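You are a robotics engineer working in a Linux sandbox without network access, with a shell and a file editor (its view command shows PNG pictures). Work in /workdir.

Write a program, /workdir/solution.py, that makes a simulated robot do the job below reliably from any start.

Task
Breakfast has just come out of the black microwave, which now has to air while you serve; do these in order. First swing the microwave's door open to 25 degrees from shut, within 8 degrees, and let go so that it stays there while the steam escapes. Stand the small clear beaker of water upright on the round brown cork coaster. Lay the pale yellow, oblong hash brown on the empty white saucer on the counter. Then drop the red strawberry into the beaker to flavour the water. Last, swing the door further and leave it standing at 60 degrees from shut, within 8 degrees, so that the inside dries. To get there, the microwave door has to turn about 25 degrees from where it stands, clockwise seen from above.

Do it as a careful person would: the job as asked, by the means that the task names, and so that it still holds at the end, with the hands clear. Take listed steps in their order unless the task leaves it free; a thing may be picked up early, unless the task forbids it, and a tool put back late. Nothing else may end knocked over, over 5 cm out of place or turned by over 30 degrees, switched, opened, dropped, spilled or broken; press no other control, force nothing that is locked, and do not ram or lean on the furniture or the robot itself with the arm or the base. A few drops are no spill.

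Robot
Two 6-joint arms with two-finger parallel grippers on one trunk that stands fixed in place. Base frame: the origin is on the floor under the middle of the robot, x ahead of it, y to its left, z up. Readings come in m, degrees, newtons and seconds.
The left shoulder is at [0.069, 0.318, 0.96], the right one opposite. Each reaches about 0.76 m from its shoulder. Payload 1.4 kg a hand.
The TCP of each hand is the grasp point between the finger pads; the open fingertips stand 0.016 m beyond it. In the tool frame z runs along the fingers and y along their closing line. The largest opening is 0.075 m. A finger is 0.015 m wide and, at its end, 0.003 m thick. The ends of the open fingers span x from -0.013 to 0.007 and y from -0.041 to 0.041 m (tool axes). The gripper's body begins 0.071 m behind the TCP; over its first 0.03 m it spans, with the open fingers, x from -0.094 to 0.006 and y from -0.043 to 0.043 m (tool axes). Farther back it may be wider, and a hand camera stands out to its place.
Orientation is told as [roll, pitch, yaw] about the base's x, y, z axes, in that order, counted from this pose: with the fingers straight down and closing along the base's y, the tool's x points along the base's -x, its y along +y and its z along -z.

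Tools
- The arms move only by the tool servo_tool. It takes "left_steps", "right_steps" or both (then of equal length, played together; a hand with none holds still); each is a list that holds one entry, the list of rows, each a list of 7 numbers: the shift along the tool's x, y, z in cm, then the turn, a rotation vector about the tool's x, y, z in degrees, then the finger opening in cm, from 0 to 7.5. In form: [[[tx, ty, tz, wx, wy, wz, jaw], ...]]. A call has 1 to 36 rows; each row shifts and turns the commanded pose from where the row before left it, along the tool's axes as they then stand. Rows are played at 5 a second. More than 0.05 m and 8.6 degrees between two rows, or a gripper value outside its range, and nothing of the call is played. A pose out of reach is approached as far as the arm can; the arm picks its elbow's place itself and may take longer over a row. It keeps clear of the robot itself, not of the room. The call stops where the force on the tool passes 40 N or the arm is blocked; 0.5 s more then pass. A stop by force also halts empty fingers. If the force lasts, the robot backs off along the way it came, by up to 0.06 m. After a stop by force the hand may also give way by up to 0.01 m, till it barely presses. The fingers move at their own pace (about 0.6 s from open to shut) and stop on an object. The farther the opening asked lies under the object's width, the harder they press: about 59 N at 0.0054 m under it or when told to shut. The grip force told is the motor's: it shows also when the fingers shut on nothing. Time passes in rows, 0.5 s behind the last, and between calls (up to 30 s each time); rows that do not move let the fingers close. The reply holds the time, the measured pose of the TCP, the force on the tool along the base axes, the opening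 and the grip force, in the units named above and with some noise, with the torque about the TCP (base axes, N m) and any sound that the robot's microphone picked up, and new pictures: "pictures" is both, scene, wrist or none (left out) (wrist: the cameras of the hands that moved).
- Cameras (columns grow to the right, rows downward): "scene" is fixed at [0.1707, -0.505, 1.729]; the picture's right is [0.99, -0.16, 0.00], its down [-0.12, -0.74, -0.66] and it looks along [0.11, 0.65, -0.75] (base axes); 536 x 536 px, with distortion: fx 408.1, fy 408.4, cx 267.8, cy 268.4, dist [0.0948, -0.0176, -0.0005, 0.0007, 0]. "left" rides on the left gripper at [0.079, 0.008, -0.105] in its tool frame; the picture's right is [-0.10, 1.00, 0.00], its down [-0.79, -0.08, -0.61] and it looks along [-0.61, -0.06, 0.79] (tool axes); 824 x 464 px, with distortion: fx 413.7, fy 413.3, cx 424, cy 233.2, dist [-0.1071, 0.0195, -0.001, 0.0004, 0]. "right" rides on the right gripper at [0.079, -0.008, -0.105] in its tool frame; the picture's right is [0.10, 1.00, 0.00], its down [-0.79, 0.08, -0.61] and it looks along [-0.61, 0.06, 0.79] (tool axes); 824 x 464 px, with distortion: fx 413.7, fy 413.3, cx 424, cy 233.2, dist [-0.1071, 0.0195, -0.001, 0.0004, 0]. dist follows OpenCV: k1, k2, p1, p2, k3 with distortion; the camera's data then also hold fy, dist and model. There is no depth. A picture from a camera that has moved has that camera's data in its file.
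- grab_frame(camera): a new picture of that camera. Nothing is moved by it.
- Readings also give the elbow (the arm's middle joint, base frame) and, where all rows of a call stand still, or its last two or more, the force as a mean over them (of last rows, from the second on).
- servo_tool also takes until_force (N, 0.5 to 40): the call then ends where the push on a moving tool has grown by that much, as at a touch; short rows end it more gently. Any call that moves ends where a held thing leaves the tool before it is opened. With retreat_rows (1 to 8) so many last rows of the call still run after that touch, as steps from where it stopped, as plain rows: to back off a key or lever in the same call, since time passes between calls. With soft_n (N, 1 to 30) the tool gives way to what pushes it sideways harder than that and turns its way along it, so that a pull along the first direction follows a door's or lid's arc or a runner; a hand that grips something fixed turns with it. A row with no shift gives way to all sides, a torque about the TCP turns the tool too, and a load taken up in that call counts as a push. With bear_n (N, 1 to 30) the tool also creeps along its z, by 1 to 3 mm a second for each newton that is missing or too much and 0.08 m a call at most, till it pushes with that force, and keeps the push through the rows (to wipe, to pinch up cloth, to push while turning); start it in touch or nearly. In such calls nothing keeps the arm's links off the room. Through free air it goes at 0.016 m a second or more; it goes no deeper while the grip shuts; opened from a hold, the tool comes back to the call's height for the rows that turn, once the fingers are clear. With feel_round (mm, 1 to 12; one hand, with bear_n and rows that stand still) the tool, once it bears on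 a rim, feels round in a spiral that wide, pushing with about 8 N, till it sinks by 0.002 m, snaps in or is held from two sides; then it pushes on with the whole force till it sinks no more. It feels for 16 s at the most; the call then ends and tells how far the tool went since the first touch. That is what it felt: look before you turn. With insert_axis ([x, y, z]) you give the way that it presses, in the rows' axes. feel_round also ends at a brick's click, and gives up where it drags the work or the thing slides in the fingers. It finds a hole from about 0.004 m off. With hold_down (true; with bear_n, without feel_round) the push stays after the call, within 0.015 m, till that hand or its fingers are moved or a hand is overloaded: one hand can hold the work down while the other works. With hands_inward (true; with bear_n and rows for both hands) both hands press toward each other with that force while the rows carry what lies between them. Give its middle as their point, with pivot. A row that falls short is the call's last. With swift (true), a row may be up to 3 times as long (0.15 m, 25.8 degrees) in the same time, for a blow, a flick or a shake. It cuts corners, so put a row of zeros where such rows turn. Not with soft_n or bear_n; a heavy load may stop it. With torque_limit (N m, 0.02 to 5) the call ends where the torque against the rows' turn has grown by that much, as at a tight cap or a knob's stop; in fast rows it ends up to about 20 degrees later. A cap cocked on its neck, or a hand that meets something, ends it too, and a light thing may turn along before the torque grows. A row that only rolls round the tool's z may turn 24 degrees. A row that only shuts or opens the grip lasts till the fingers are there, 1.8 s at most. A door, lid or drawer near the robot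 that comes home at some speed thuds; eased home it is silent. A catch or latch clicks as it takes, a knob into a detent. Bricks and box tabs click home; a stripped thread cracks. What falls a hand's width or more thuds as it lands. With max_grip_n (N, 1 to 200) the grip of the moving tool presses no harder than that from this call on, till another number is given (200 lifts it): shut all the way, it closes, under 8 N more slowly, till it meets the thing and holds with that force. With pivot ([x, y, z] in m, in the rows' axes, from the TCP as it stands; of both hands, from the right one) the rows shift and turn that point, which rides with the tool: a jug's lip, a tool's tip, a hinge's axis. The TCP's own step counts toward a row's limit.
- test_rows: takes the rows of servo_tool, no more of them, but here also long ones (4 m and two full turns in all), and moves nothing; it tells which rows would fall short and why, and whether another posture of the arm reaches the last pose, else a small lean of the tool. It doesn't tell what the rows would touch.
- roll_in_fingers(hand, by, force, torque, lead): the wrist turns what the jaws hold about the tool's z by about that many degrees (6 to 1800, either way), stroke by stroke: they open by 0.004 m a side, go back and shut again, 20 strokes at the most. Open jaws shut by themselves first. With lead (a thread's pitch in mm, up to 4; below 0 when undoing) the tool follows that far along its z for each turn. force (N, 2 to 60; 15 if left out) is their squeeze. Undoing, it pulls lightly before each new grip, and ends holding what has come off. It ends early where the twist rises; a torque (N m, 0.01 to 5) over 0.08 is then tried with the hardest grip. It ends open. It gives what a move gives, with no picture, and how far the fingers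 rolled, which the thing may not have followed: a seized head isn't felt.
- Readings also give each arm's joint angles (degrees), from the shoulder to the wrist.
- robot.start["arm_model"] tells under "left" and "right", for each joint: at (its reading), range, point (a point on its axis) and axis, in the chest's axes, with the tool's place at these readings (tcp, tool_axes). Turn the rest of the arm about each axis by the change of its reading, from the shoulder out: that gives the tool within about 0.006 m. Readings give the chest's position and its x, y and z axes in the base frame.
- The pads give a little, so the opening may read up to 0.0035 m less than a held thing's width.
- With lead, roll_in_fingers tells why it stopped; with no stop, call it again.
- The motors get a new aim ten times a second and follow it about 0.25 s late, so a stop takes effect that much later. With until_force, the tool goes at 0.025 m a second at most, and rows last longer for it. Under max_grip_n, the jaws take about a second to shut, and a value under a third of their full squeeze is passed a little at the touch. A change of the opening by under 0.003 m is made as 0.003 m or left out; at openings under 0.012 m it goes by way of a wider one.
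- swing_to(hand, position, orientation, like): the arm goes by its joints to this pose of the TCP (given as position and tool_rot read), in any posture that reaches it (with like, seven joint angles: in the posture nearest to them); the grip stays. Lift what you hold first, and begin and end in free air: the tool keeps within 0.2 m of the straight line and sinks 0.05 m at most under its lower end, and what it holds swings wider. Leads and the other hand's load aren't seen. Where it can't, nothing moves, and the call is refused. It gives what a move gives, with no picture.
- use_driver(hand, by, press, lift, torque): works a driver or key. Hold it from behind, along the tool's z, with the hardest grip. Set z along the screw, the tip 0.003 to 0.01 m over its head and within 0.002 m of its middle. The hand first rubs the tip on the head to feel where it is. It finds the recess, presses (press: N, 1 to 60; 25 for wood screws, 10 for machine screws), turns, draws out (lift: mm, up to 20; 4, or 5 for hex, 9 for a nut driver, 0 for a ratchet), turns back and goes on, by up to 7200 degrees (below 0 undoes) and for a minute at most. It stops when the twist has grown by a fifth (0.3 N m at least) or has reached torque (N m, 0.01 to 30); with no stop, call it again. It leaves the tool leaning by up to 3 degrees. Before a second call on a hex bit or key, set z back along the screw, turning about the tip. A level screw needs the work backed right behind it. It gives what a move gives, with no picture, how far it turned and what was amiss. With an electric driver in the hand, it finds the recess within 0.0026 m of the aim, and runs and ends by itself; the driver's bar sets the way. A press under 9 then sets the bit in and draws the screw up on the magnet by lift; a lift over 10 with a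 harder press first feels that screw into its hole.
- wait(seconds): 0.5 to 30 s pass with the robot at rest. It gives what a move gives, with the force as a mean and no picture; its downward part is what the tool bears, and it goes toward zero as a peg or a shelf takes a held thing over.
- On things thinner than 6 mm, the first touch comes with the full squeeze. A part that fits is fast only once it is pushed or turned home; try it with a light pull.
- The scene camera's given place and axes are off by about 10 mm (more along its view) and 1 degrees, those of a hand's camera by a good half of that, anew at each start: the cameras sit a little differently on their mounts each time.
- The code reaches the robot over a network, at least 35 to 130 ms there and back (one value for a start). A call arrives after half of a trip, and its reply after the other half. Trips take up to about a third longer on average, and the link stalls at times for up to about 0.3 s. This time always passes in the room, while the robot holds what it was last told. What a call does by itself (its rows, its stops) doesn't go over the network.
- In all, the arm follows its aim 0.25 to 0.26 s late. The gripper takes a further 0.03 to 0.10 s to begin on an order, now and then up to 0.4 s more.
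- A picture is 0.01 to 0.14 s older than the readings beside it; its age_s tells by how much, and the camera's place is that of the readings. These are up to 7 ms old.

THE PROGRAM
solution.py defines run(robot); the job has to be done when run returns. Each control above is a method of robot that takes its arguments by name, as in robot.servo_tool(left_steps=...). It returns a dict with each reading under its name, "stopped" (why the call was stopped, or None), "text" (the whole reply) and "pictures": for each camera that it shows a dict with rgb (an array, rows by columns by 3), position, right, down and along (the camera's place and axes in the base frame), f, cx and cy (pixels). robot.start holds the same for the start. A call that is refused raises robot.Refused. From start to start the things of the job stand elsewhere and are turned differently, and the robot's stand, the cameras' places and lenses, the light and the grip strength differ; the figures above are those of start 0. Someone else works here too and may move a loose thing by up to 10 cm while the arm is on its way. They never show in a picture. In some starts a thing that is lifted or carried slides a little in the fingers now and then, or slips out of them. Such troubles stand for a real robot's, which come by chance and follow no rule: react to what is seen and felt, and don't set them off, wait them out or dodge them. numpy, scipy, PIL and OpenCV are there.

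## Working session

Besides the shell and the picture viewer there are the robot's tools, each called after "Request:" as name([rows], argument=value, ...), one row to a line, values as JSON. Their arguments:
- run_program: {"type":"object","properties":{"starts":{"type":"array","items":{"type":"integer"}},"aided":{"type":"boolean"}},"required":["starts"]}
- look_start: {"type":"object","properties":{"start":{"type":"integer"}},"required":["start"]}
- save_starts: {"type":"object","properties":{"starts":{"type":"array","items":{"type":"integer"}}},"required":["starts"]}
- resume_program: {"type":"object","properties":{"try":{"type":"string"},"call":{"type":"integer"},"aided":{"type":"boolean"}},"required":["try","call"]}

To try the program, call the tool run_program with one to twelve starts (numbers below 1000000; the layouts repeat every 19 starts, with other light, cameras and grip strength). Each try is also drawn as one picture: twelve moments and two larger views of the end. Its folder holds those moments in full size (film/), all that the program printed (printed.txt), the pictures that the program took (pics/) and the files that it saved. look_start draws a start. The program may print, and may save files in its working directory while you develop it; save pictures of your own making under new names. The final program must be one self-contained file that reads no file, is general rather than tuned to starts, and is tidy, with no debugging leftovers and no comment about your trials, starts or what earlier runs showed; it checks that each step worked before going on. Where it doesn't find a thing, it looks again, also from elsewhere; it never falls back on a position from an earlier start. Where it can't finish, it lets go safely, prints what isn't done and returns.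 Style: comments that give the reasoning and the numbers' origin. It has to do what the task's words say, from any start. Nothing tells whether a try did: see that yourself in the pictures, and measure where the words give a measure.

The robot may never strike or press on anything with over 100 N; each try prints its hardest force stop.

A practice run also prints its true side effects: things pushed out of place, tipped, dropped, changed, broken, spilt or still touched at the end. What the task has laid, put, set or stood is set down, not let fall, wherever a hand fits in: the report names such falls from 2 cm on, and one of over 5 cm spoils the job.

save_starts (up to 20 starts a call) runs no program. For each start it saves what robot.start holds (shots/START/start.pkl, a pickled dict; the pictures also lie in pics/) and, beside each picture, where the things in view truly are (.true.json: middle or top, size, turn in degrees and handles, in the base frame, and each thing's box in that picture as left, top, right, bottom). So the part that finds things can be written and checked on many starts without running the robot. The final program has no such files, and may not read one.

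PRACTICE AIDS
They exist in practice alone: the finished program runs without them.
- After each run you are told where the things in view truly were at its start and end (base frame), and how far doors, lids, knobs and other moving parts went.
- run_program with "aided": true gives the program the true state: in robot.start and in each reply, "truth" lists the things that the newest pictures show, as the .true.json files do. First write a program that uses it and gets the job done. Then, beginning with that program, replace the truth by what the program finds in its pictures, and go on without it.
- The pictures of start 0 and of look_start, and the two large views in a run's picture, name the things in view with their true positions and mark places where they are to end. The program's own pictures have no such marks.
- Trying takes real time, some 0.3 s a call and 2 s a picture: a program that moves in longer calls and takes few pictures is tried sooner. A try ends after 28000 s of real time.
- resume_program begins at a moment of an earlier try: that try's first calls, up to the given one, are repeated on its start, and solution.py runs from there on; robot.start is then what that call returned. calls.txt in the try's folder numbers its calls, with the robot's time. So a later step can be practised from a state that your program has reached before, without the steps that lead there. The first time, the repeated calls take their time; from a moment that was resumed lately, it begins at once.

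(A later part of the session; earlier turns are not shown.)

```bash
cd /workdir && cat src/d_room.py
```

```text
# ---------------------------------------------------------------------------- obstacles

class Clutter:
    """The unknown things on the counter: a block from which each picture carves what it
    shows to be empty, namely the whole line of sight to every pixel of bare counter."""
    STEP = 0.005
    CORNER = np.array([0.33, -0.40, 0.0])  # z counts from the counter
    SIZE = (90, 146, 56)  # up to x = 0.78, to the microwave's side, and 0.28 high

    def __init__(self, world):
        self.world = world
        self.heights = np.full(self.SIZE[:2], self.SIZE[2])  # in steps
        self.black = np.ones(self.SIZE, bool)  # cells that every picture has shown black
        self.solid = np.ones(self.SIZE, bool)
        self.field = None

    def centres(self, cells):
        return self.CORNER + (cells + 0.5) * self.STEP + self.world.level * UP

    def empty_out(self, cells):
        """Things stand on the counter, so a column ends at its lowest empty cell."""
        self.black[tuple(cells.T)] = False
        np.minimum.at(self.heights, tuple(cells[:, :2].T), cells[:, 2])

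    def carve(self, view):
        world = self.world
        light, red, blue = view.channels
        shade = np.clip(light, -0.9, 0.15)
        bare = (light > -1.1) & (abs(red + 0.13 * shade) < 0.09) & (abs(blue - 0.17 * shade) < 0.09)
        # An erosion by about 2 mm removes speckles, and allows for the error of the camera's place.
        patch = np.ones((2 * round(0.55 / max(view.camera[0][2] - world.level, 0.1)) + 1,) * 2)
        bare = cv2.erode(bare.astype(np.uint8), patch) * view.free
        # Stone can have the counter's colour, but it is mottled: its brightness curves both ways
        # at once, by 90 and more on this scale, where edges and shadows stay under 55.
        soft = cv2.GaussianBlur(light, (0, 0), len(patch) / 5)
        xx, yy, xy = (cv2.Sobel(soft, -1, *orders) for orders in ((2, 0), (0, 2), (1, 1)))
        mottle = np.minimum(25 * patch.size * np.sqrt(abs(xx * yy - xy ** 2)), 255)
        bare *= cv2.medianBlur(mottle.astype(np.uint8), 3 * len(patch)) < 62
        if world.things[BEAKER] in world.standing():  # its milky wall has that colour too
            bare *= 1 - view.cover(world.points(BEAKER))
        # Black is what is dark over a wide patch, unlike the stripes of the wooden boards.
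        lit = ndimage.grey_closing(cv2.medianBlur((light > -1.8).astype(np.uint8), 5), 3 * len(patch))
        lit = cv2.erode(lit, patch) * view.free
        # The line of sight to a known thing is empty as far as that thing, and so is its foot.
        empty_to = np.where(bare, 9.0, 0.0).astype(np.float32)
        floor = np.argwhere(self.solid[..., :1])
        spots = self.centres(floor)[:, :2]
        for thing in world.standing():
            corners = world.points(thing.shape)
            if thing.fresh and view.depth(corners).min() > 0.03:
                empty_to = np.maximum(empty_to, view.cover(corners) * view.free
                                      * np.float32(np.median(view.depth(corners))))
            foot = cv2.convexHull(corners[:, :2].astype(np.float32))
            for index in np.flatnonzero(norm(spots - corners[:, :2].mean(axis=0)) < 0.08):
                if cv2.pointPolygonTest(foot, tuple(spots[index]), True) > -0.006:
                    self.empty_out(floor[[index]])
        for cells in np.array_split(np.argwhere(self.solid), 16):  # in portions, to save memory
            points = self.centres(cells)
            column, row = np.round(view.project(points)).astype(int).T
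            depth = view.depth(points)
            inside = ((column >= 0) & (column < view.size[0]) & (row >= 0) & (row < view.size[1])
                      & (depth > 0.03))
            cells, pixels = cells[inside], (row[inside], column[inside])
            self.black[tuple(cells.T)] &= lit[pixels] == 0
            self.empty_out(cells[depth[inside] < empty_to[pixels]])
        heights = ndimage.grey_opening(self.heights, 3)  # no thing is thinner than 3 steps
        # But the black coffee dripper overhangs its foot, by up to 9 steps at its rim, 24 steps up.
        for level in range(self.SIZE[2]):
            aside = ndimage.distance_transform_edt(heights <= level) if heights.max() > level else np.inf
            self.solid[..., level] &= aside <= min(level / 2, 9) * (level < 24) * self.black[..., level]
        self.field = None

    def distance(self, points):
        if self.field is None:
            # Before a black background an overhang comes out too wide, so it counts as 2 steps less.
            solid = ndimage.grey_opening(self.solid, (3, 3, 1))
            self.field = (np.minimum(ndimage.distance_transform_edt(np.cumprod(solid, axis=2) == 0),
                                     ndimage.distance_transform_edt(~solid) + 2) - 0.5) * self.STEP
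        cells = (points - self.CORNER - self.world.level * UP) / self.STEP - 0.5
        within = np.clip(cells, 0, np.array(self.SIZE) - 1)
        inner = ndimage.map_coordinates(self.field, np.moveaxis(within, -1, 0), order=1)
        return np.where(inner > 0, np.hypot(inner, norm(cells - within) * self.STEP),
                        inner + norm(cells - within) * self.STEP)


def box_distance(points, low, high):
    beyond = np.maximum(np.subtract(low, points), np.subtract(points, high))
    return norm(np.maximum(beyond, 0)) + np.minimum(beyond.max(axis=-1), 0)


def post_distance(points, foot, radius, height):
    """Distance to an upright cylinder."""
    offset = points - foot
    return box_distance(np.stack([norm(offset[..., :2]), offset[..., 2]], axis=-1),
                        [-1, 0], [radius, height])


# The kitchen in the microwave's axes (low and high corner), measured in the scene pictures.
FURNITURE = (
    OVEN_BOX,
    ([-0.023, -0.462, 0.14], [0.0, -0.42, 0.184]),  # the microwave's dial
    ([0.05, -2.0, 0.37], [1.0, 1.0, 2.0]),  # wall cabinet
    ([-0.08, -2.0, 0.26], [1.0, -1.15, 2.0]),  # shelf in the right corner
    ([-0.14, 0.0, 0.0], [1.0, 1.0, 0.16]),  # what stands left of the microwave
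    ([-2.0, 0.12, -1.0], [1.0, 1.0, 2.0]),  # left wall
    ([-2.0, -0.6, -1.0], [-0.60, 1.0, 0.36]),  # stove and kettle behind the left arm
)
COUNTER_BOX = ([-0.185, -2.0, -1.0], [1.0, 1.0, 0.0])
BEAKER_MARGIN = 0.01  # a touch on its rim tips it, so it gets room for all errors together
# The robot's own stand (base frame): the plate under the arms and the camera mast.
ROBOT_STAND = (([-0.3, -0.5, 0.0], [0.13, 0.5, 0.9]), ([-0.03, -0.03, 0.0], [0.03, 0.03, 2.0]))

# The hand as spheres (x, y, z, radius) in tool axes, from the given sizes and from pictures.
# A finger's sections: z, far edge x (the near edge is at 0.007) and thickness.
FINGER_SECTIONS = ((0.0145, -0.005, 0.003), (0.007, -0.011, 0.005), (-0.003, -0.019, 0.007),
                   (-0.012, -0.026, 0.009), (-0.021, -0.035, 0.012), (-0.031, -0.045, 0.016),
                   (-0.042, -0.059, 0.020), (-0.053, -0.077, 0.023))
FINGER_SPHERES = np.array([[x, thick / 2, z, thick / 2] for z, far, thick in FINGER_SECTIONS
                           for x in (0.007 - thick / 2, far + thick / 2)]
                          + [[x, 0.013, -0.064, 0.013] for x in (-0.035, -0.083)]  # its base
                          + [[x, 0.021, -0.062, 0.006] for x in (0.002, -0.089)])  # and outer corners
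BODY_SPHERES = np.array([[x, y, -0.082, 0.022] for x in (-0.075, -0.044, -0.013) for y in (-0.024, 0.024)]
                        + [[-0.044, 0, -0.125, 0.036], [-0.044, 0, -0.166, 0.036],  # wrist motors
                           [0.02, 0, -0.12, 0.022], [0.055, 0, -0.12, 0.022], [0.091, 0, -0.118, 0.029]])


def arm_spheres(side, position, axes, gap, load=np.zeros((0, 4))):
    """Centres (one row of them per pose) and radii of the load, the hand and the arm."""
    finger = FINGER_SPHERES + [0, gap / 2, 0, 0]
    tool = np.concatenate([load, finger, finger * [1, -1, 1, 1], BODY_SPHERES])
    chain = Chain(side, joints_for(side, position, axes))
    links = [(chain.wrist - 0.06 * chain.flap, 0.04), (chain.knuckle, 0.04)]
    links += [(chain.knuckle + share * (chain.bend - chain.knuckle), 0.036) for share in (0.2, 0.4, 0.6, 0.8)]
    links += [(chain.elbow + share * (chain.shoulder - chain.elbow), 0.045) for share in np.linspace(0, 1, 5)]
    centres = np.concatenate([position[:, None] + tool[:, :3] @ np.swapaxes(axes, 1, 2),
                              np.stack([centre for centre, _ in links], axis=1)], axis=1)
    return centres, np.concatenate([tool[:, 3], [radius for _, radius in links]])


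def load_spheres(shape, position, axes):
    """A held thing at this pose in the tool, as small spheres on its surface."""
    points = shape.points[::max(len(shape.points) // 24, 1)] @ axes.T + position
    if shape is BEAKER:  # its points are two rings, so the wall between them is added
        points = np.concatenate([points, (points[:12] + points[12:]) / 2])
    return np.concatenate([points, np.full((len(points), 1), 0.001)], axis=1)


class Room:
    """Answers how far an arm is from everything that it must not touch."""
    # Before the microwave is found, it is taken to stand as near as the arms have room for.
    NEAREST_OVEN = (np.array([0.42, 0.80, COUNTER_HEIGHT]), np.eye(3))

    def __init__(self, world):
        self.world = world
        self.clutter = None

    def distance(self, points, without, door_angles):
        world = self.world
        hinge, axes = world.pose(OVEN) if world.oven.known else self.NEAREST_OVEN
        local = (points - hinge) @ axes
        parts = [box_distance(local, *box) for box in FURNITURE]
        on_door = local @ about_z(-door_angles)
        parts.append(box_distance(on_door, *DOOR_BOX))
        if HANDLE not in without:
            parts.append(post_distance(on_door, HANDLE_AT + HANDLE_FOOT * UP, HANDLE_RADIUS,
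                                       HANDLE_TOP - HANDLE_FOOT))
        for thing in world.standing():
            if thing.shape not in without:
                shape = thing.shape
                position, turned = world.pose(shape)
                if shape is HASH_BROWN:
                    parts.append(box_distance((points - position) @ turned,
                                              shape.points.min(axis=0), shape.points.max(axis=0)))
                else:
                    parts.append(post_distance(points, position, shape.radius, shape.height)
                                 - BEAKER_MARGIN * (shape is BEAKER))
        # Before the survey, anything as tall as the beaker may stand anywhere on the counter.
        parts.append(self.clutter.distance(points) if self.clutter else
                     box_distance(local, COUNTER_BOX[0], [1.0, 1.0, BEAKER.height]))
        return np.min(parts, axis=0), box_distance(local, *COUNTER_BOX)

    def clearance(self, hand, position, axes, gap=None, load=None, without=(), door_angles=None):
        """The least distance for each tool pose.

        The fingers and their load are meant to come close to the counter, so for them it
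        counts as 0.015 farther away than it is, as long as they are above it.
        """
        load = hand.load_spheres() if load is None else load
        centres, radii = arm_spheres(hand.side, position, axes, hand.gap if gap is None else gap, load)
        door_angles = self.world.door_angle if door_angles is None else door_angles
        others, counter = self.distance(centres, without, door_angles)
        counter = counter - radii
        gripping = len(load) + 2 * len(FINGER_SPHERES)
        counter[:, :gripping] += 0.015 * (counter[:, :gripping] > -0.004)
        parts = [others - radii, counter]
        # The robot itself: its stand, the other arm, and the hand against its own upper arm.
        parts += [box_distance(centres[:, :-2], *box) - radii[:-2] for box in ROBOT_STAND]
        other_centres, other_radii = hand.other.spheres()
        thick = other_radii > 0.01
        parts += [norm(centres - centre) - radii - radius - 0.02
                  for centre, radius in zip(other_centres[0, thick], other_radii[thick])]
        parts += [norm(centres[:, :-11] - centres[:, link, None]) - radii[:-11] - radii[link]
                  for link in (-1, -2, -3, -4)]
        return np.min([part.min(axis=1) for part in parts], axis=0)
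```

```bash
cd /workdir && ls && wc -l src/*.py && diff -rq src /tmp/src_038 ; ls runs | tail -10
```

```text
build.py
chk.py
chk2.py
col.py
dbg.py
dev.py
ed.py
err.py
err2.py
err3.py
exp
fake.py
fing.py
fk.sh
fric.py
fric2.py
o1.txt
o2.txt
o3.txt
ov.py
pics
pose.py
poses.pkl
prog.py
runs
shape.py
shapes.pkl
shots
snap.py
solution.py
src
start0
summ.py
t_b.py
t_cl.py
t_cm.py
t_cov.py
t_door.py
t_fit.py
t_glass.py
t_glass2.py
t_glass3.py
t_glass4.py
t_glass5.py
t_hand.py
t_map.py
t_mem.py
t_plans.py
t_prof.py
t_rep.py
t_sc.py
t_seq.py
t_st.py
t_tilt.py
t_tilt2.py
t_tilt3.py
t_tilt4.py
tilt.pkl
tmp.pkl
tmp_a.py
tmp_b.py
v
   208 src/a_geom.py
   540 src/b_vision.py
   378 src/c_map.py
   204 src/d_room.py
   322 src/e_hand.py
   668 src/f_job.py
    90 src/z_dev.py
  2410 total
037_start11406
037_start11416
038_start11407
038_start11408
038_start11409
038_start11410
038_start11411
038_start11412
038_start11415
038_start11418
```

```bash
cd /workdir && grep -n "def " src/f_job.py src/e_hand.py | head -100
```

```text
src/f_job.py:61:def listed(poses):
src/f_job.py:65:def tips_above(pose, opening, height):
src/f_job.py:72:def cheapest(cost, count):
src/f_job.py:79:    def __init__(self, robot):
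src/f_job.py:86:    def repetition(self, poses):
src/f_job.py:92:    def look(self, hand, shot=None):
src/f_job.py:103:    def survey(self):
src/f_job.py:130:    def park(self, hand):
src/f_job.py:135:    def nearest_hand(self, point):
src/f_job.py:138:    def viewpoints(self, hand, point, tilts):
src/f_job.py:147:    def inspect(self, hand, point, found, tilts=(0, 15, 30), views=3):
src/f_job.py:161:    def find(self, thing):
src/f_job.py:185:    def handle_poses(self, angle, aside, tilt, height):
src/f_job.py:192:    def door_plans(self, hand, target):
src/f_job.py:211:    def see_door(self, hand):
src/f_job.py:221:    def pull_door(self, hand, target):
src/f_job.py:264:    def swing_door(self, target):
src/f_job.py:275:    def grasp_poses(self, shape, turns, skews, tilts, leans, shifts):
src/f_job.py:282:    def load_after(self, shape, plan, pose):
src/f_job.py:288:    def goal_of(self, shape):
src/f_job.py:294:    def release_poses(load, goal, turns, pitches):
src/f_job.py:302:    def release_plans(self, hand, load, goal, now):
src/f_job.py:319:    def regrasp_cost(self, shape):
src/f_job.py:328:    def grasp_plans(self, shape):
src/f_job.py:355:    def choose_holds(self, shape):
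src/f_job.py:363:        def easy():
src/f_job.py:376:    def under(self, point):
src/f_job.py:382:    def pick_up(self, shape):
src/f_job.py:431:    def check_load(self, hand, view):
src/f_job.py:443:    def holds(self, hand):
src/f_job.py:446:    def look_with_load(self, hand):
src/f_job.py:452:    def unload(self, hand, spread):
src/f_job.py:460:    def let_go(self, hand, release):
src/f_job.py:480:    def carry(self, hand, goal):
src/f_job.py:490:    def release_below(self, hand, goal, planned):
src/f_job.py:501:    def look_around(self, hand, thing):
src/f_job.py:522:    def lift(self, hand):
src/f_job.py:527:    def set_down(self, hand):
src/f_job.py:548:    def put_aside(self, hand, origin):
src/f_job.py:565:    def recover(self, hand, origin):
src/f_job.py:578:    def confirm(self, hand, thing):
src/f_job.py:584:        def found():
src/f_job.py:591:    def at_goal(self, shape):
src/f_job.py:598:    def serve(self, shape):
src/f_job.py:620:    def put_back(self):
src/f_job.py:625:    def attempt(self, step):
src/f_job.py:637:    def finish(self):
src/f_job.py:654:def run(robot):
src/e_hand.py:19:def way_length(start, end):
src/e_hand.py:27:    def __init__(self, robot, name, room):
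src/e_hand.py:41:    def start_afresh(self):
src/e_hand.py:48:    def note(self, reply):
src/e_hand.py:56:    def pose(self):
src/e_hand.py:59:    def load_spheres(self):
src/e_hand.py:67:    def spheres(self):
src/e_hand.py:71:    def joints(self, position, axes):
src/e_hand.py:76:    def send(self, rows, **options):
src/e_hand.py:95:    def play(self, positions, axes, **options):
src/e_hand.py:115:    def move(self, *waypoints, step=CREEP, **options):
src/e_hand.py:127:    def withdraw(self, goal):
src/e_hand.py:136:    def check_arrival(self, allowed):
src/e_hand.py:147:    def settle(self, within=0.0015, allowed=MOVE_ERROR):
src/e_hand.py:161:    def set_jaw(self, opening, **options):
src/e_hand.py:170:    def grasp_firmly(self, force):
src/e_hand.py:175:    def grasp_gently(self, width, force):
src/e_hand.py:194:    def photograph(self):
src/e_hand.py:199:    def find_mount(self, shots):
src/e_hand.py:212:        def mount(change):  # in units of the mount's stated error, 5 mm and 0.6 degrees
src/e_hand.py:215:        def misfit(change):
src/e_hand.py:226:    def strain(self, position, axes, **surroundings):
src/e_hand.py:240:    def squeeze(self, waypoints):
src/e_hand.py:259:    def route(self, goal):
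src/e_hand.py:281:        def rated(vias):
src/e_hand.py:301:    def rise(self, height):
src/e_hand.py:314:    def travel(self, goals):
```

```bash
cd /workdir && sed -n 270,668p src/f_job.py
```

```text
        self.see_door(hand)
        return abs(self.world.door_angle - target) <= 4

    # ------------------------------------------------------------------ the loose things

    def grasp_poses(self, shape, turns, skews, tilts, leans, shifts):
        grip = GRIPS[shape]
        place, turned = self.world.pose(shape)
        axes = hand_axes(heading_of(turned) + turns + skews, tilts, leans)
        position = place + np.multiply.outer(shifts, turned[:, 0]) + grip.height * UP - axes @ grip.pinch
        return tips_above((position, axes), grip.opening, place[2] + TIP_CLEARANCE)

    def load_after(self, shape, plan, pose):
        """How the thing lies in fingers that shut at the pose: centred and square to them."""
        turns, _, tilts, _, _ = plan
        position = (self.world.place(shape) - pose[0]) @ pose[1] * [1, 0, 1]
        return shape, position, hand_axes(turns, tilts).T

    def goal_of(self, shape):
        """Where the thing's foot is to be when it is let go."""
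        grip = GRIPS[shape]
        return self.world.place(grip.onto) * [1, 1, 0] + (self.world.level + grip.rest) * UP

    @staticmethod
    def release_poses(load, goal, turns, pitches):
        """Tool poses that have the load level and centred at the goal, turned and pitched."""
        shape, position, axes = load
        middle = (shape.points.min(axis=0) + shape.points.max(axis=0)) / 2
        tool = about_z(turns) @ axes.T @ about_y(pitches)
        pose = goal + middle[2] * UP - tool @ (position + axes @ middle), tool
        return tips_above(pose, GRIPS[shape].release, goal[2] + GRIPS[shape].tips)

    def release_plans(self, hand, load, goal, now):
        """Turns, pitches and their costs for letting the load go; now: the tool's axes."""
        shape = load[0]
        grip = GRIPS[shape]
        rolled = shape is STRAWBERRY and goal[2] > self.world.level + 0.03  # it may drop in any way up
        swing, pitches = grid(range(-140, 141, 10), (0, -15, 15, -30, 30) if rolled else (0,))
        turns = heading_of(now @ load[2]) + swing
        poses = self.release_poses(load, goal, turns, pitches)
        cost = 0.5 * (swing / 60) ** 2 + 0.3 * (pitches / 15) ** 2 + self.repetition(poses)
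        if shape is HASH_BROWN and goal[2] < self.world.level + 0.003:  # laid aside,
            cost += 6 * np.sin(np.radians(turns)) ** 2  # it should point at the robot
        around = dict(gap=grip.release, without=[shape, *self.under(goal)])
        cost += hand.strain(*poses, load=load_spheres(*load), **around)
        for pose in (raised(poses, grip.above), backed_off(poses, grip.hover)):
            cost += 0.3 * hand.strain(*pose, load=np.zeros((0, 4)), **around)
        return turns, pitches, cost

    def regrasp_cost(self, shape):
        """The cost of laying the thing aside to take it anew, which rises with each attempt.

        The hash brown can only be taken across. Turned to point at the robot, it allows the
        flat holds from the front that fit in between the microwave and its open door.
        """
        askew = abs(self.world.pose(shape)[1][1, 0]) > 0.35
        return 5 + len(self.tried) if shape is HASH_BROWN and askew else np.inf

    def grasp_plans(self, shape):
        """Cost, hand and hold of the grasps that allow a good release too, the best first."""
        grip, plans = GRIPS[shape], []
        holds = np.array(grid(grip.turns, grip.skews, grip.tilts, grip.leans, grip.shifts))
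        _, skews, tilts, leans, shifts = holds
        poses = self.grasp_poses(shape, *holds)
        around = dict(gap=grip.opening, without=[shape, *self.under(self.world.place(shape))])
        for hand in self.hands:
            across = ramp(-hand.side * self.world.place(shape)[1], 0, 0.4)  # into the other arm's half
            cost = ((tilts - grip.tilts[0]) / 30) ** 2 + 4 * across + self.repetition(poses)
            # The farthest skew, lean and shift each cost about as much as 0.015 less clearance;
            # but skewed fingers would twist the wide hash brown.
            for values, weight in ((skews, 16 if shape is HASH_BROWN else 2.5), (leans, 2.2), (shifts, 1.0)):
                cost += weight * (values / max(abs(values).max(), 1e-9)) ** 2
            for weight, pose in ((1, poses), (0.3, raised(poses, 0.02)),
                                 (0.3, backed_off(poses, grip.hover))):
                live = np.isfinite(cost)
                cost[live] += weight * hand.strain(pose[0][live], pose[1][live], **around)
            for index in cheapest(cost, 30):
                pose = poses[0][index], poses[1][index]
                load = self.load_after(shape, holds[:, index], pose)
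                releases = self.release_plans(hand, load, self.goal_of(shape), pose[1])[2]
                total = cost[index] + min(releases.min(), self.regrasp_cost(shape))
                if np.isfinite(total):
                    plans.append((total, hand, holds[:, index]))
        return sorted(plans, key=lambda plan: plan[0])

    def choose_holds(self, shape):
        """The hand that is to take the thing, and its best holds."""
        thing, place = self.world.things[shape], self.world.place(shape)
        for hand in self.hands:  # the plans count on the idle arm being out of the way
            if hand.pose[0][1] * hand.side < 0.2:
                self.park(hand)
        plans = self.grasp_plans(shape)

        def easy():
            plans[:] = self.grasp_plans(shape) if thing.known else []
            return not thing.known or plans and plans[0][0] < AWKWARD

        # Pictures from above carve away what only seems to be in the way.
        if not plans or plans[0][0] > AWKWARD and not self.tried:
            self.inspect(self.nearest_hand(place), place, easy)
        if not plans:
            thing.known = thing.fresh  # what doesn't show from nearby is searched for anew
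            raise Trouble(f"no hand can take the {shape.name} where it was")
        taker = plans[0][1]
        return taker, [hold for _, hand, hold in plans if hand is taker][:6]

    def under(self, point):
        """The things that the point lies on or in."""
        return [thing.shape for thing in self.world.standing()
                if point[2] > self.world.level + 0.002
                and norm((point - self.world.place(thing.shape))[:2]) < thing.shape.radius]

    def pick_up(self, shape):
        """Takes the thing and returns the hand; looks twice on the way, for it may be moved."""
        world, grip, thing = self.world, GRIPS[shape], self.world.things[shape]
        hand, plans = self.choose_holds(shape)
        self.park(hand.other)
        holds = [self.grasp_poses(shape, *plan) for plan in plans]
        try:
            plan = plans[hand.travel([backed_off(hold, grip.hover) for hold in holds])]
        except Trouble:
            self.tried += holds
            raise
        hand.set_jaw(grip.opening, max_grip_n=NO_GRIP_LIMIT)
        planned = grasp = self.grasp_poses(shape, *plan)
        self.tried.append(grasp)
        try:
            for back, allowed in ((grip.hover / 2, 0.012), (0, 0.005), (0, 0.004)):
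                self.look(hand)
                if not (thing.fresh if allowed > 0.004 else thing.known):
                    thing.known = False
                    raise Trouble(f"the {shape.name} is not in front of the hand")
                planned, grasp = grasp, self.grasp_poses(shape, *plan)
                if norm(grasp[0] - planned[0]) > allowed or norm(turn_between(grasp[1], planned[1])) > 0.2:
                    raise Trouble(f"the {shape.name} has been moved")
                goal = backed_off(grasp, back)
                hand.move(goal, until_force=TOUCH_FORCE)
                hand.settle()
            if hand.read[0][2] > hand.wanted[0][2] + 0.004:  # fingers that stand on the counter can't shut
                hand.sag = np.zeros(6)
                hand.move(raised(hand.pose, 0.002))
                hand.settle()
            load = self.load_after(shape, plan, hand.pose)
            if shape is BEAKER:
                hand.grasp_firmly(grip.force)
            else:
                hand.grasp_gently(grip.width, grip.force)
            if not grip.width - 0.009 < hand.gap < grip.width + 0.012:
                raise Trouble(f"the fingers did not close on the {shape.name}")
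        except Trouble as trouble:
            if isinstance(trouble, Blocked):  # holds like this one are the last to be tried again
                self.tried += [grasp] * 4
            hand.set_jaw(grip.opening)
            depth = (planned[0] - hand.pose[0]) @ hand.pose[1][:, 2]
            hand.withdraw(backed_off(hand.pose, max(grip.hover - depth, 0)))
            hand.set_jaw(WIDE_OPEN)
            raise
        hand.load = load
        thing.held = thing.handled = True
        return hand

    def check_load(self, hand, view):
        """Measures how the load lies in the fingers, and hides it from the map."""
        shape, position, axes = hand.load
        tcp, tool = hand.pose
        if shape is BEAKER:
            position, axes = hanging_beaker(view, tcp, tool, position, axes)
        else:
            position, axes = hanging_food(view, tcp, tool, *hand.load)
        hand.load = shape, position, axes
        outline = view.cover(shape.points @ (tool @ axes).T + tcp + tool @ position)
        view.free = view.free * (1 - cv2.dilate(outline, np.ones((7, 7))))

    def holds(self, hand):
        return hand.gap > GRIPS[hand.load[0]].width - 0.012

    def look_with_load(self, hand):
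        if self.holds(hand):
            self.look(hand)
        if not self.holds(hand):
            raise Trouble(f"the {hand.load[0].name} slipped out of the fingers")

    def unload(self, hand, spread):
        """Enters the load in the map where it is now, or under there."""
        shape, position, axes = hand.load
        tcp, tool = hand.pose
        thing, place = self.world.things[shape], tcp + tool @ position
        self.world.put(thing, place, heading_of(tool @ axes), spread)
        thing.lift, thing.fresh, hand.load = self.world.lift_at(shape, place), False, None

    def let_go(self, hand, release):
        """Lowers the load to the release pose, opens and draws back."""
        shape = hand.load[0]
        grip = GRIPS[shape]
        hand.move(raised(release, 0.008))
        hand.settle()
        # 3 mm too low, which the soft joints take up, so that it rests before it is let go.
        # But pushed up in the pads, the hash brown would make the fingers shut further.
        hand.move(raised(release, 0.002 if shape is HASH_BROWN else -0.003), step=0.004)
        self.unload(hand, 0.008)
        hand.set_jaw(grip.release)
        hand.sag = np.zeros(6)
        hand.withdraw(backed_off(release, grip.hover))
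        hand.set_jaw(WIDE_OPEN)
        if hand.gap < WIDE_OPEN - 0.005:  # the fingers are wedged in the beaker: put it back
            hand.move(raised(release, -0.003), step=0.004)
            hand.set_jaw(0.015, max_grip_n=NO_GRIP_LIMIT)
            hand.move(raised(release, grip.hover))
            hand.set_jaw(WIDE_OPEN)

    def carry(self, hand, goal):
        """Brings the load over the goal and looks; returns the cost of the release planned."""
        turns, pitches, cost = self.release_plans(hand, hand.load, goal, hand.pose[1])
        plans, above = cheapest(cost, 6), GRIPS[hand.load[0]].above
        taken = hand.travel([raised(self.release_poses(hand.load, goal, turns[index], pitches[index]), above)
                             for index in plans])
        hand.settle(0.003)
        self.look_with_load(hand)
        return cost[plans[taken]]

    def release_below(self, hand, goal, planned):
        """The release pose straight under the hand; None if the last look has shifted it
        away from there, or so that it leaves much less room than was planned."""
        turns, pitches, cost = self.release_plans(hand, hand.load, goal, hand.pose[1])
        positions, axes = self.release_poses(hand.load, goal, turns, pitches)
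        index = np.argmin(norm(turn_between(axes, hand.pose[1])))
        way = positions[index] - hand.pose[0]
        if norm(way[:2]) < 0.012 and way[2] < -0.008 and cost[index] < planned + 2:
            return positions[index], axes[index]
        return None

    def look_around(self, hand, thing):
        """Looks for the thing past the load, which is kept level, from where it shows best."""
        (tcp, tool), place = hand.pose, self.world.place(thing.shape)
        steps = np.linspace(-0.12, 0.12, 9)
        *shift, swing = grid(steps, steps, (0.02, 0.05), (0, 25, -25))
        poses = position, axes = tcp + np.stack(shift, axis=-1), about_z(swing) @ tool
        cost = hand.strain(*poses) + 15 * way_length(hand.pose, poses)
        cost += 30 * np.maximum(place[0] - position[:, 0], 0)  # toward the counter's edge
        # Its surroundings count too, for it may have been moved.
        for weight, points in ((8, self.world.points(thing.shape)), (6, place + ring(0.09, 0))):
            pixels = hand.view.project((points - position[:, None]) @ axes, hand.mount)
            cost -= weight * hand.view.sample(hand.view.free, pixels).mean(axis=1)
        for _ in range(4):
            best = cheapest(cost, 6)
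            taken = best[hand.travel([(position[index], axes[index]) for index in best])]
            self.look_with_load(hand)
            if thing.fresh:
                return
            cost[way_length((position[taken], axes[taken]), poses) < 0.08] = np.inf
        raise Trouble(f"the {thing.name} is not to be seen past the {hand.load[0].name}")

    def lift(self, hand):
        hand.move(raised(hand.pose, max(GRIPS[hand.load[0]].above, 0.025)))
        hand.settle(0.004, allowed=2 * MOVE_ERROR)  # the joints give under the new weight
        self.look_with_load(hand)

    def set_down(self, hand):
        """Carries the load to its goal, makes sure that this is still there, and lets go."""
        shape = hand.load[0]
        onto = self.world.things[GRIPS[shape].onto]
        just_seen = False  # from beside it, for the load may hide it from straight above
        for _ in range(5):
            try:
                if onto.known:
                    planned = self.carry(hand, self.goal_of(shape))
                if not (onto.fresh or onto.known and just_seen):
                    self.look_around(hand, onto)
                    just_seen = True
                elif release := self.release_below(hand, self.goal_of(shape), planned):
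                    return self.let_go(hand, release)
            except Blocked:  # the load may have slid down and touched early
                if not hand.load:
                    return
                self.tried.append(hand.pose)
                self.look_with_load(hand)
        raise Trouble(f"the {onto.name} is not under the hand")

    def put_aside(self, hand, origin):
        """Sets the load down on a free spot of the counter near where it was taken from."""
        world, shape = self.world, hand.load[0]
        x, y = grid(np.arange(0.055, 0.22, 0.025), np.arange(-0.2, 0.3, 0.025))  # x from the counter's edge
        spots = np.stack([world.place(OVEN)[0] + COUNTER_BOX[0][0] + x, y, world.level + 0 * x], axis=-1)
        spots = spots[self.room.distance(spots + 0.003 * UP, [], world.door_angle)[0] > shape.radius + 0.02]
        spots = np.array([origin, *spots])
        cost = [self.release_plans(hand, hand.load, spot, hand.pose[1])[2].min() for spot in spots]
        for spot in spots[cheapest(cost + 10 * norm(spots - origin), 6)]:
            try:
                for _ in range(2):
                    if release := self.release_below(hand, spot, self.carry(hand, spot)):
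                        return self.let_go(hand, release)
            except Trouble:
                if not hand.load or not self.holds(hand):
                    return

    def recover(self, hand, origin):
        """After trouble with a load: empties the hand and looks where the thing is now."""
        thing = self.world.things[hand.load[0]]
        hand.set_jaw(0)  # shuts on nothing if the load is gone
        if self.holds(hand):
            self.put_aside(hand, origin)
        if hand.load and not self.holds(hand):
            self.unload(hand, 0.02)
            hand.rise(SEARCH_HEIGHT)
            hand.set_jaw(WIDE_OPEN)
        if not hand.load:
            self.confirm(hand, thing)

    def confirm(self, hand, thing):
        """Looks at a thing that has left the fingers till it is seen, wherever that is."""
        place = self.world.place(thing.shape)
        if thing.shape is STRAWBERRY:  # it lies in the beaker, or else has to be found anew
            thing.known = False

        def found():
            return thing.fresh or thing.held

        self.look(hand)
        if not found() and not self.inspect(hand, place, found):
            thing.known = False

    def at_goal(self, shape):
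        world, thing = self.world, self.world.things[shape]
        if shape is STRAWBERRY:
            return thing.held
        # The beaker's foot is wholly on the coaster up to 0.021 from the middle.
        return thing.known and norm((world.place(shape) - self.goal_of(shape))[:2]) < 0.018

    def serve(self, shape):
        """One attempt; True once the thing is seen at its goal."""
        for thing in self.world.things.values():
            self.find(thing)
        if self.at_goal(shape):
            return True
        origin, regrasp = self.world.place(shape), self.regrasp_cost(shape)
        hand = self.pick_up(shape)
        try:
            self.lift(hand)
            if self.release_plans(hand, hand.load, self.goal_of(shape), hand.pose[1])[2].min() > regrasp:
                raise Trouble(f"this hold leaves too little room, so the {shape.name} is taken anew")
            self.set_down(hand)
        except Trouble:
            if hand.load:
                self.recover(hand, origin)
            raise
        self.confirm(hand, self.world.things[shape])
        return self.at_goal(shape)

    # ------------------------------------------------------------------------ the whole

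    def put_back(self):
        """Serves again what has since been seen away from its goal."""
        return all(self.serve(shape) for shape in (BEAKER, HASH_BROWN)
                   if self.world.things[shape].known and not self.at_goal(shape))

    def attempt(self, step):
        self.tried = []
        for _ in range(ATTEMPTS):
            try:
                if step():
                    return True
            except Trouble as trouble:
                print("Trouble:", trouble)
                if any(hand.load for hand in self.hands):
                    return False
        return False

    def finish(self):
        """Leaves the hands open and clear of everything."""
        for hand in self.hands:
            try:
                if hand.load:  # no planned way was left, so it is lowered till it rests
                    tcp, tool = hand.pose
                    foot = (tcp + tool @ hand.load[1])[2] - self.world.level
                    try:
                        hand.move(raised(hand.pose, -foot), step=0.004, until_force=TOUCH_FORCE)
                    finally:
                        self.unload(hand, 0.02)
                        hand.set_jaw(WIDE_OPEN)
                hand.rise(SEARCH_HEIGHT)
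            except Trouble as trouble:
                print("Trouble:", trouble)


def run(robot):
    job = Job(robot)
    steps = [("the look round", job.survey),
             ("the door at 25 degrees", lambda: job.swing_door(25)),
             ("the beaker on the coaster", lambda: job.serve(BEAKER)),
             ("the hash brown on the saucer", lambda: job.serve(HASH_BROWN)),
             ("the strawberry in the beaker", lambda: job.put_back() and job.serve(STRAWBERRY)),
             ("the door at 60 degrees", lambda: job.put_back() and job.swing_door(60))]
    try:
        while steps and job.attempt(steps[0][1]):
            steps.pop(0)
    finally:
        job.finish()
        if steps:
            print("Not done:", ", ".join(name for name, _ in steps))
```

```bash
cd /workdir && sed -n 220,322p src/e_hand.py; cat snap.py
```

```text
            return False
        self.mount = mount(change)
        return True

    # ---------------------------------------------------------------------------- paths

    def strain(self, position, axes, **surroundings):
        """A cost for each pose, infinite if it is out of reach or in something."""
        room = joint_room(self.joints(position, axes))
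        cost = np.full(len(position), np.inf)
        reached = room > 0
        if np.ndim(surroundings.get("door_angles")):
            surroundings["door_angles"] = surroundings["door_angles"][reached]
        if reached.any():
            clearance = self.room.clearance(self, position[reached], axes[reached], **surroundings)
            cost[reached] = (2 * ramp(room[reached], 14, 0) ** 2
                             + 10 * ((0.03 - np.minimum(clearance, 0.03)) / 0.03) ** 3
                             + np.where(clearance < -0.003, np.inf, 0))
        return cost

    def squeeze(self, waypoints):
        """By how much (m) the way falls short of the room wanted: at worst, and summed up."""
        legs = [straight(start, end, np.linspace(0, 1, 2 + int(way_length(start, end) / 0.008)))
                for start, end in zip(waypoints, waypoints[1:])]
        position, axes = joined(legs)
        joints = self.joints(position, axes)
        room = joint_room(joints)
        # A degree beyond a joint's limit, or of a sudden swing of a joint, counts as 0.01 m.
        overreach = 0.01 * (np.maximum(min(room[0], 0) - 0.3 - room, 0)
                            + np.maximum(abs(np.gradient(joints, axis=0)).max(axis=1) - 12, 0))
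        clearance = self.room.clearance(self, position, axes)
        # Close to an end, the way need not be much freer than that end itself.
        gone = np.append(0, np.cumsum(way_length((position[:-1], axes[:-1]), (position[1:], axes[1:]))))
        wanted = np.minimum(clearance[0] + 0.1 * gone, clearance[-1] + 0.1 * (gone[-1] - gone))
        wanted = np.minimum(wanted - 0.003, TRAVEL_CLEARANCE)
        short = np.maximum(wanted - clearance, 0) + overreach
        # Half of the room wanted is the least that will do.
        return (short - np.maximum(wanted, 0.004) / 2).max(), short.sum()

    def route(self, goal):
        """The waypoints of a free way to the goal, the simplest first; None if there is none."""
        start = self.pose
        options = [[]]
        for rise in (0, 0.015, 0.03, 0.05, 0.08, 0.12):
            top = max(start[0][2], goal[0][2]) + rise
            up, over = raised(start, top - start[0][2]), raised(goal, top - goal[0][2])
            options += [[up], [over], [up, over]]
        if not self.load:
            options += [[backed_off(start, back), backed_off(goal, on)]
                        for back in (0, 0.05, 0.1) for on in (0, 0.05, 0.1)]
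        tried = []
        for vias in options:
            tried.append((*self.squeeze([start, *vias, goal]), vias))
            if tried[-1][1] == 0:
                return [via for via in vias
                        if min(way_length(via, start), way_length(via, goal)) > 0.001] + [goal]
        # Otherwise three waypoints are moved about at random, and what frees the way is kept.
        # Water may only be turned about the vertical.
        tipping = 0 if self.load and self.load[0] is BEAKER else 0.6
        low, high = np.sort([start[0], goal[0]], axis=0)

        def rated(vias):
            """A load stays low and back from the counter's edge, where a slip does least harm."""
            worst, short = self.squeeze([start, *vias, goal])
            astray = sum(max(low[0] - x, 0) + 0.3 * max(z - high[2], 0) for (x, _, z), _ in vias)
            return worst, short + 10 * max(worst, 0) + 0.2 * astray * bool(self.load), vias

        best = rated(list(zip(*straight(start, goal, [0.2, 0.5, 0.8]))))
        for _ in range(700):
            size = self.random.choice([0.005, 0.015, 0.04])
            shift = self.random.normal(0, size, 3)
            turned = turn(self.random.normal(0, size * 6, 3) * [tipping, tipping, 1])
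            chosen = self.random.random(3) < 0.5
            vias = [(np.maximum(via[0] + shift, [-1, -1, low[2]]), turned @ via[1]) if moved else via
                    for via, moved in zip(best[2], chosen)]
            best = min(best, rated(vias), key=lambda way: way[1])
            if best[1] == 0:
                break
        worst, _, vias = min(tried + [best], key=lambda way: way[0])
        return vias + [goal] if worst <= 0 else None

    def rise(self, height):
        """Goes up to this height over the counter, and back if need be, as far as is free."""
        start = self.pose
        missing = self.world.level + height - start[0][2]
        if missing < 0.005:
            return
        back = -start[0] * [1, 1, 0] / norm(start[0][:2])
        for share in (1, 0.6, 0.3):
            for slope in (0, 0.5, 1):
                goal = start[0] + share * missing * (UP + slope * back), start[1]
                if self.squeeze([start, goal])[0] <= 0:
                    return self.move(goal, step=CARRY)

    def travel(self, goals):
        """Goes to the first of the goals to which there is a way, and returns its index."""
        for index, goal in enumerate(goals):
            waypoints = self.route(goal)
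            if waypoints:
                self.move(*waypoints, step=CARRY if self.load else TRAVEL)
                self.check_arrival(MOVE_ERROR)
                return index
        raise Trouble(f"there is no free way for the {self.name} arm")
"""restore the map before a logged look and redo the look with the present code"""
import sys,glob,types
from dev import *
from prog import *
import prog
NAME={'cork coaster':COASTER,'side saucer':SAUCER,'hash brown':HASH_BROWN,'strawberry':STRAWBERRY,'water beaker':BEAKER}
SH={s.name:s for s in LOOSE_THINGS}
_c={}
def snaps(run):
    if run not in _c:
        _c.clear();_c[run]=pickle.load(open((sorted(glob.glob('runs/'+run)) or sorted(glob.glob('runs/'+run+'*')))[0]+'/log.pkl','rb'))
    return _c[run]
def restore(run,n):
    st,L,S=snaps(run);s=S[n-1];job=Job(types.SimpleNamespace(start=st));m=job.world
    m.state=s['state'].copy();m.covariance=s['cov'].copy();m.looked_from=dict(s['looked']);m.counter_colour=dict(s['colour'])
    for t in [*m.things.values(),m.oven]: vars(t).update(s['things'][t.name])
    h=job.left if s['side']==1 else job.right;h.mount=s['mount'];h.load=s['load'] and (SH[s['load'][0]],*s['load'][1:])
    read,pic,gap=s['shot'];pic=dict(pic);pic['rgb']=cv2.imdecode(np.frombuffer(pic['rgb'],np.uint8),1);h.read=read;h.gap=gap
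    return job,h,(read,pic,gap),s['truth']
def redo(run,n):
    job,h,shot,T=restore(run,n);v=job.look(h,shot);return job,h,v,T
def g(a,k=150,o=60): return np.clip(a*k+o,0,255).astype('uint8')
def desc(v): return ' '.join('%s v%.1f s%.2f f%.1f x%.0f|'%(s.shape.name[:4],s.visible,s.support,s.filled,s.surprise) for s in v.sightings)
def dots(v,ss,im=None):
    im=np.array(v.picture['rgb']).copy() if im is None else np.dstack([im]*3)
    for s in ss:
        for part in s.shape.parts: cv2.polylines(im,[(cv2.convexHull(v.project(part@s.axes.T+s.position).astype(np.float32))*16).astype(np.int32)],True,(0,255,255),1,cv2.LINE_AA,4)
        for e in getattr(s,'edges',[]): cv2.circle(im,tuple(int(x) for x in e*16),24,(0,255,0),-1,cv2.LINE_AA,4)
    return im
def held_err(job,h,T):
    sh,p,A=h.load;n=[k for k in NAME if NAME[k] is sh][0]
    return ((np.array(T[n]['centre'])-h.pose[0]-h.pose[1]@(p+A@(sh.points.min(0)+sh.points.max(0))/2))*1000).round()
def replay(run,upto,survey=8):
    """the job with its clutter after look upto (map taken from the log's snapshots)"""
    S=snaps(run)[2];views=[];job=None
    for n in range(1,upto+1):
        j,h,shot,T=restore(run,n)
        if job is not None and job.room.clutter: j.room.clutter=job.room.clutter;j.room.clutter.world=j.world
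        job=j;v=job.look(h,shot);views.append(v)
        if n==survey:
            w=job.world;job.room.clutter=Clutter(w);state=w.state.copy()
            for slots in w.arm_slots.values(): state[slots[-6:]]=0
            for u in views:
                # views refer to their own map
                u.camera=u.camera_at(state);job.room.clutter.carve(u)
    h.other.read=listed(PARKING[h.other.name])[0]
    return job,h,v,T
```

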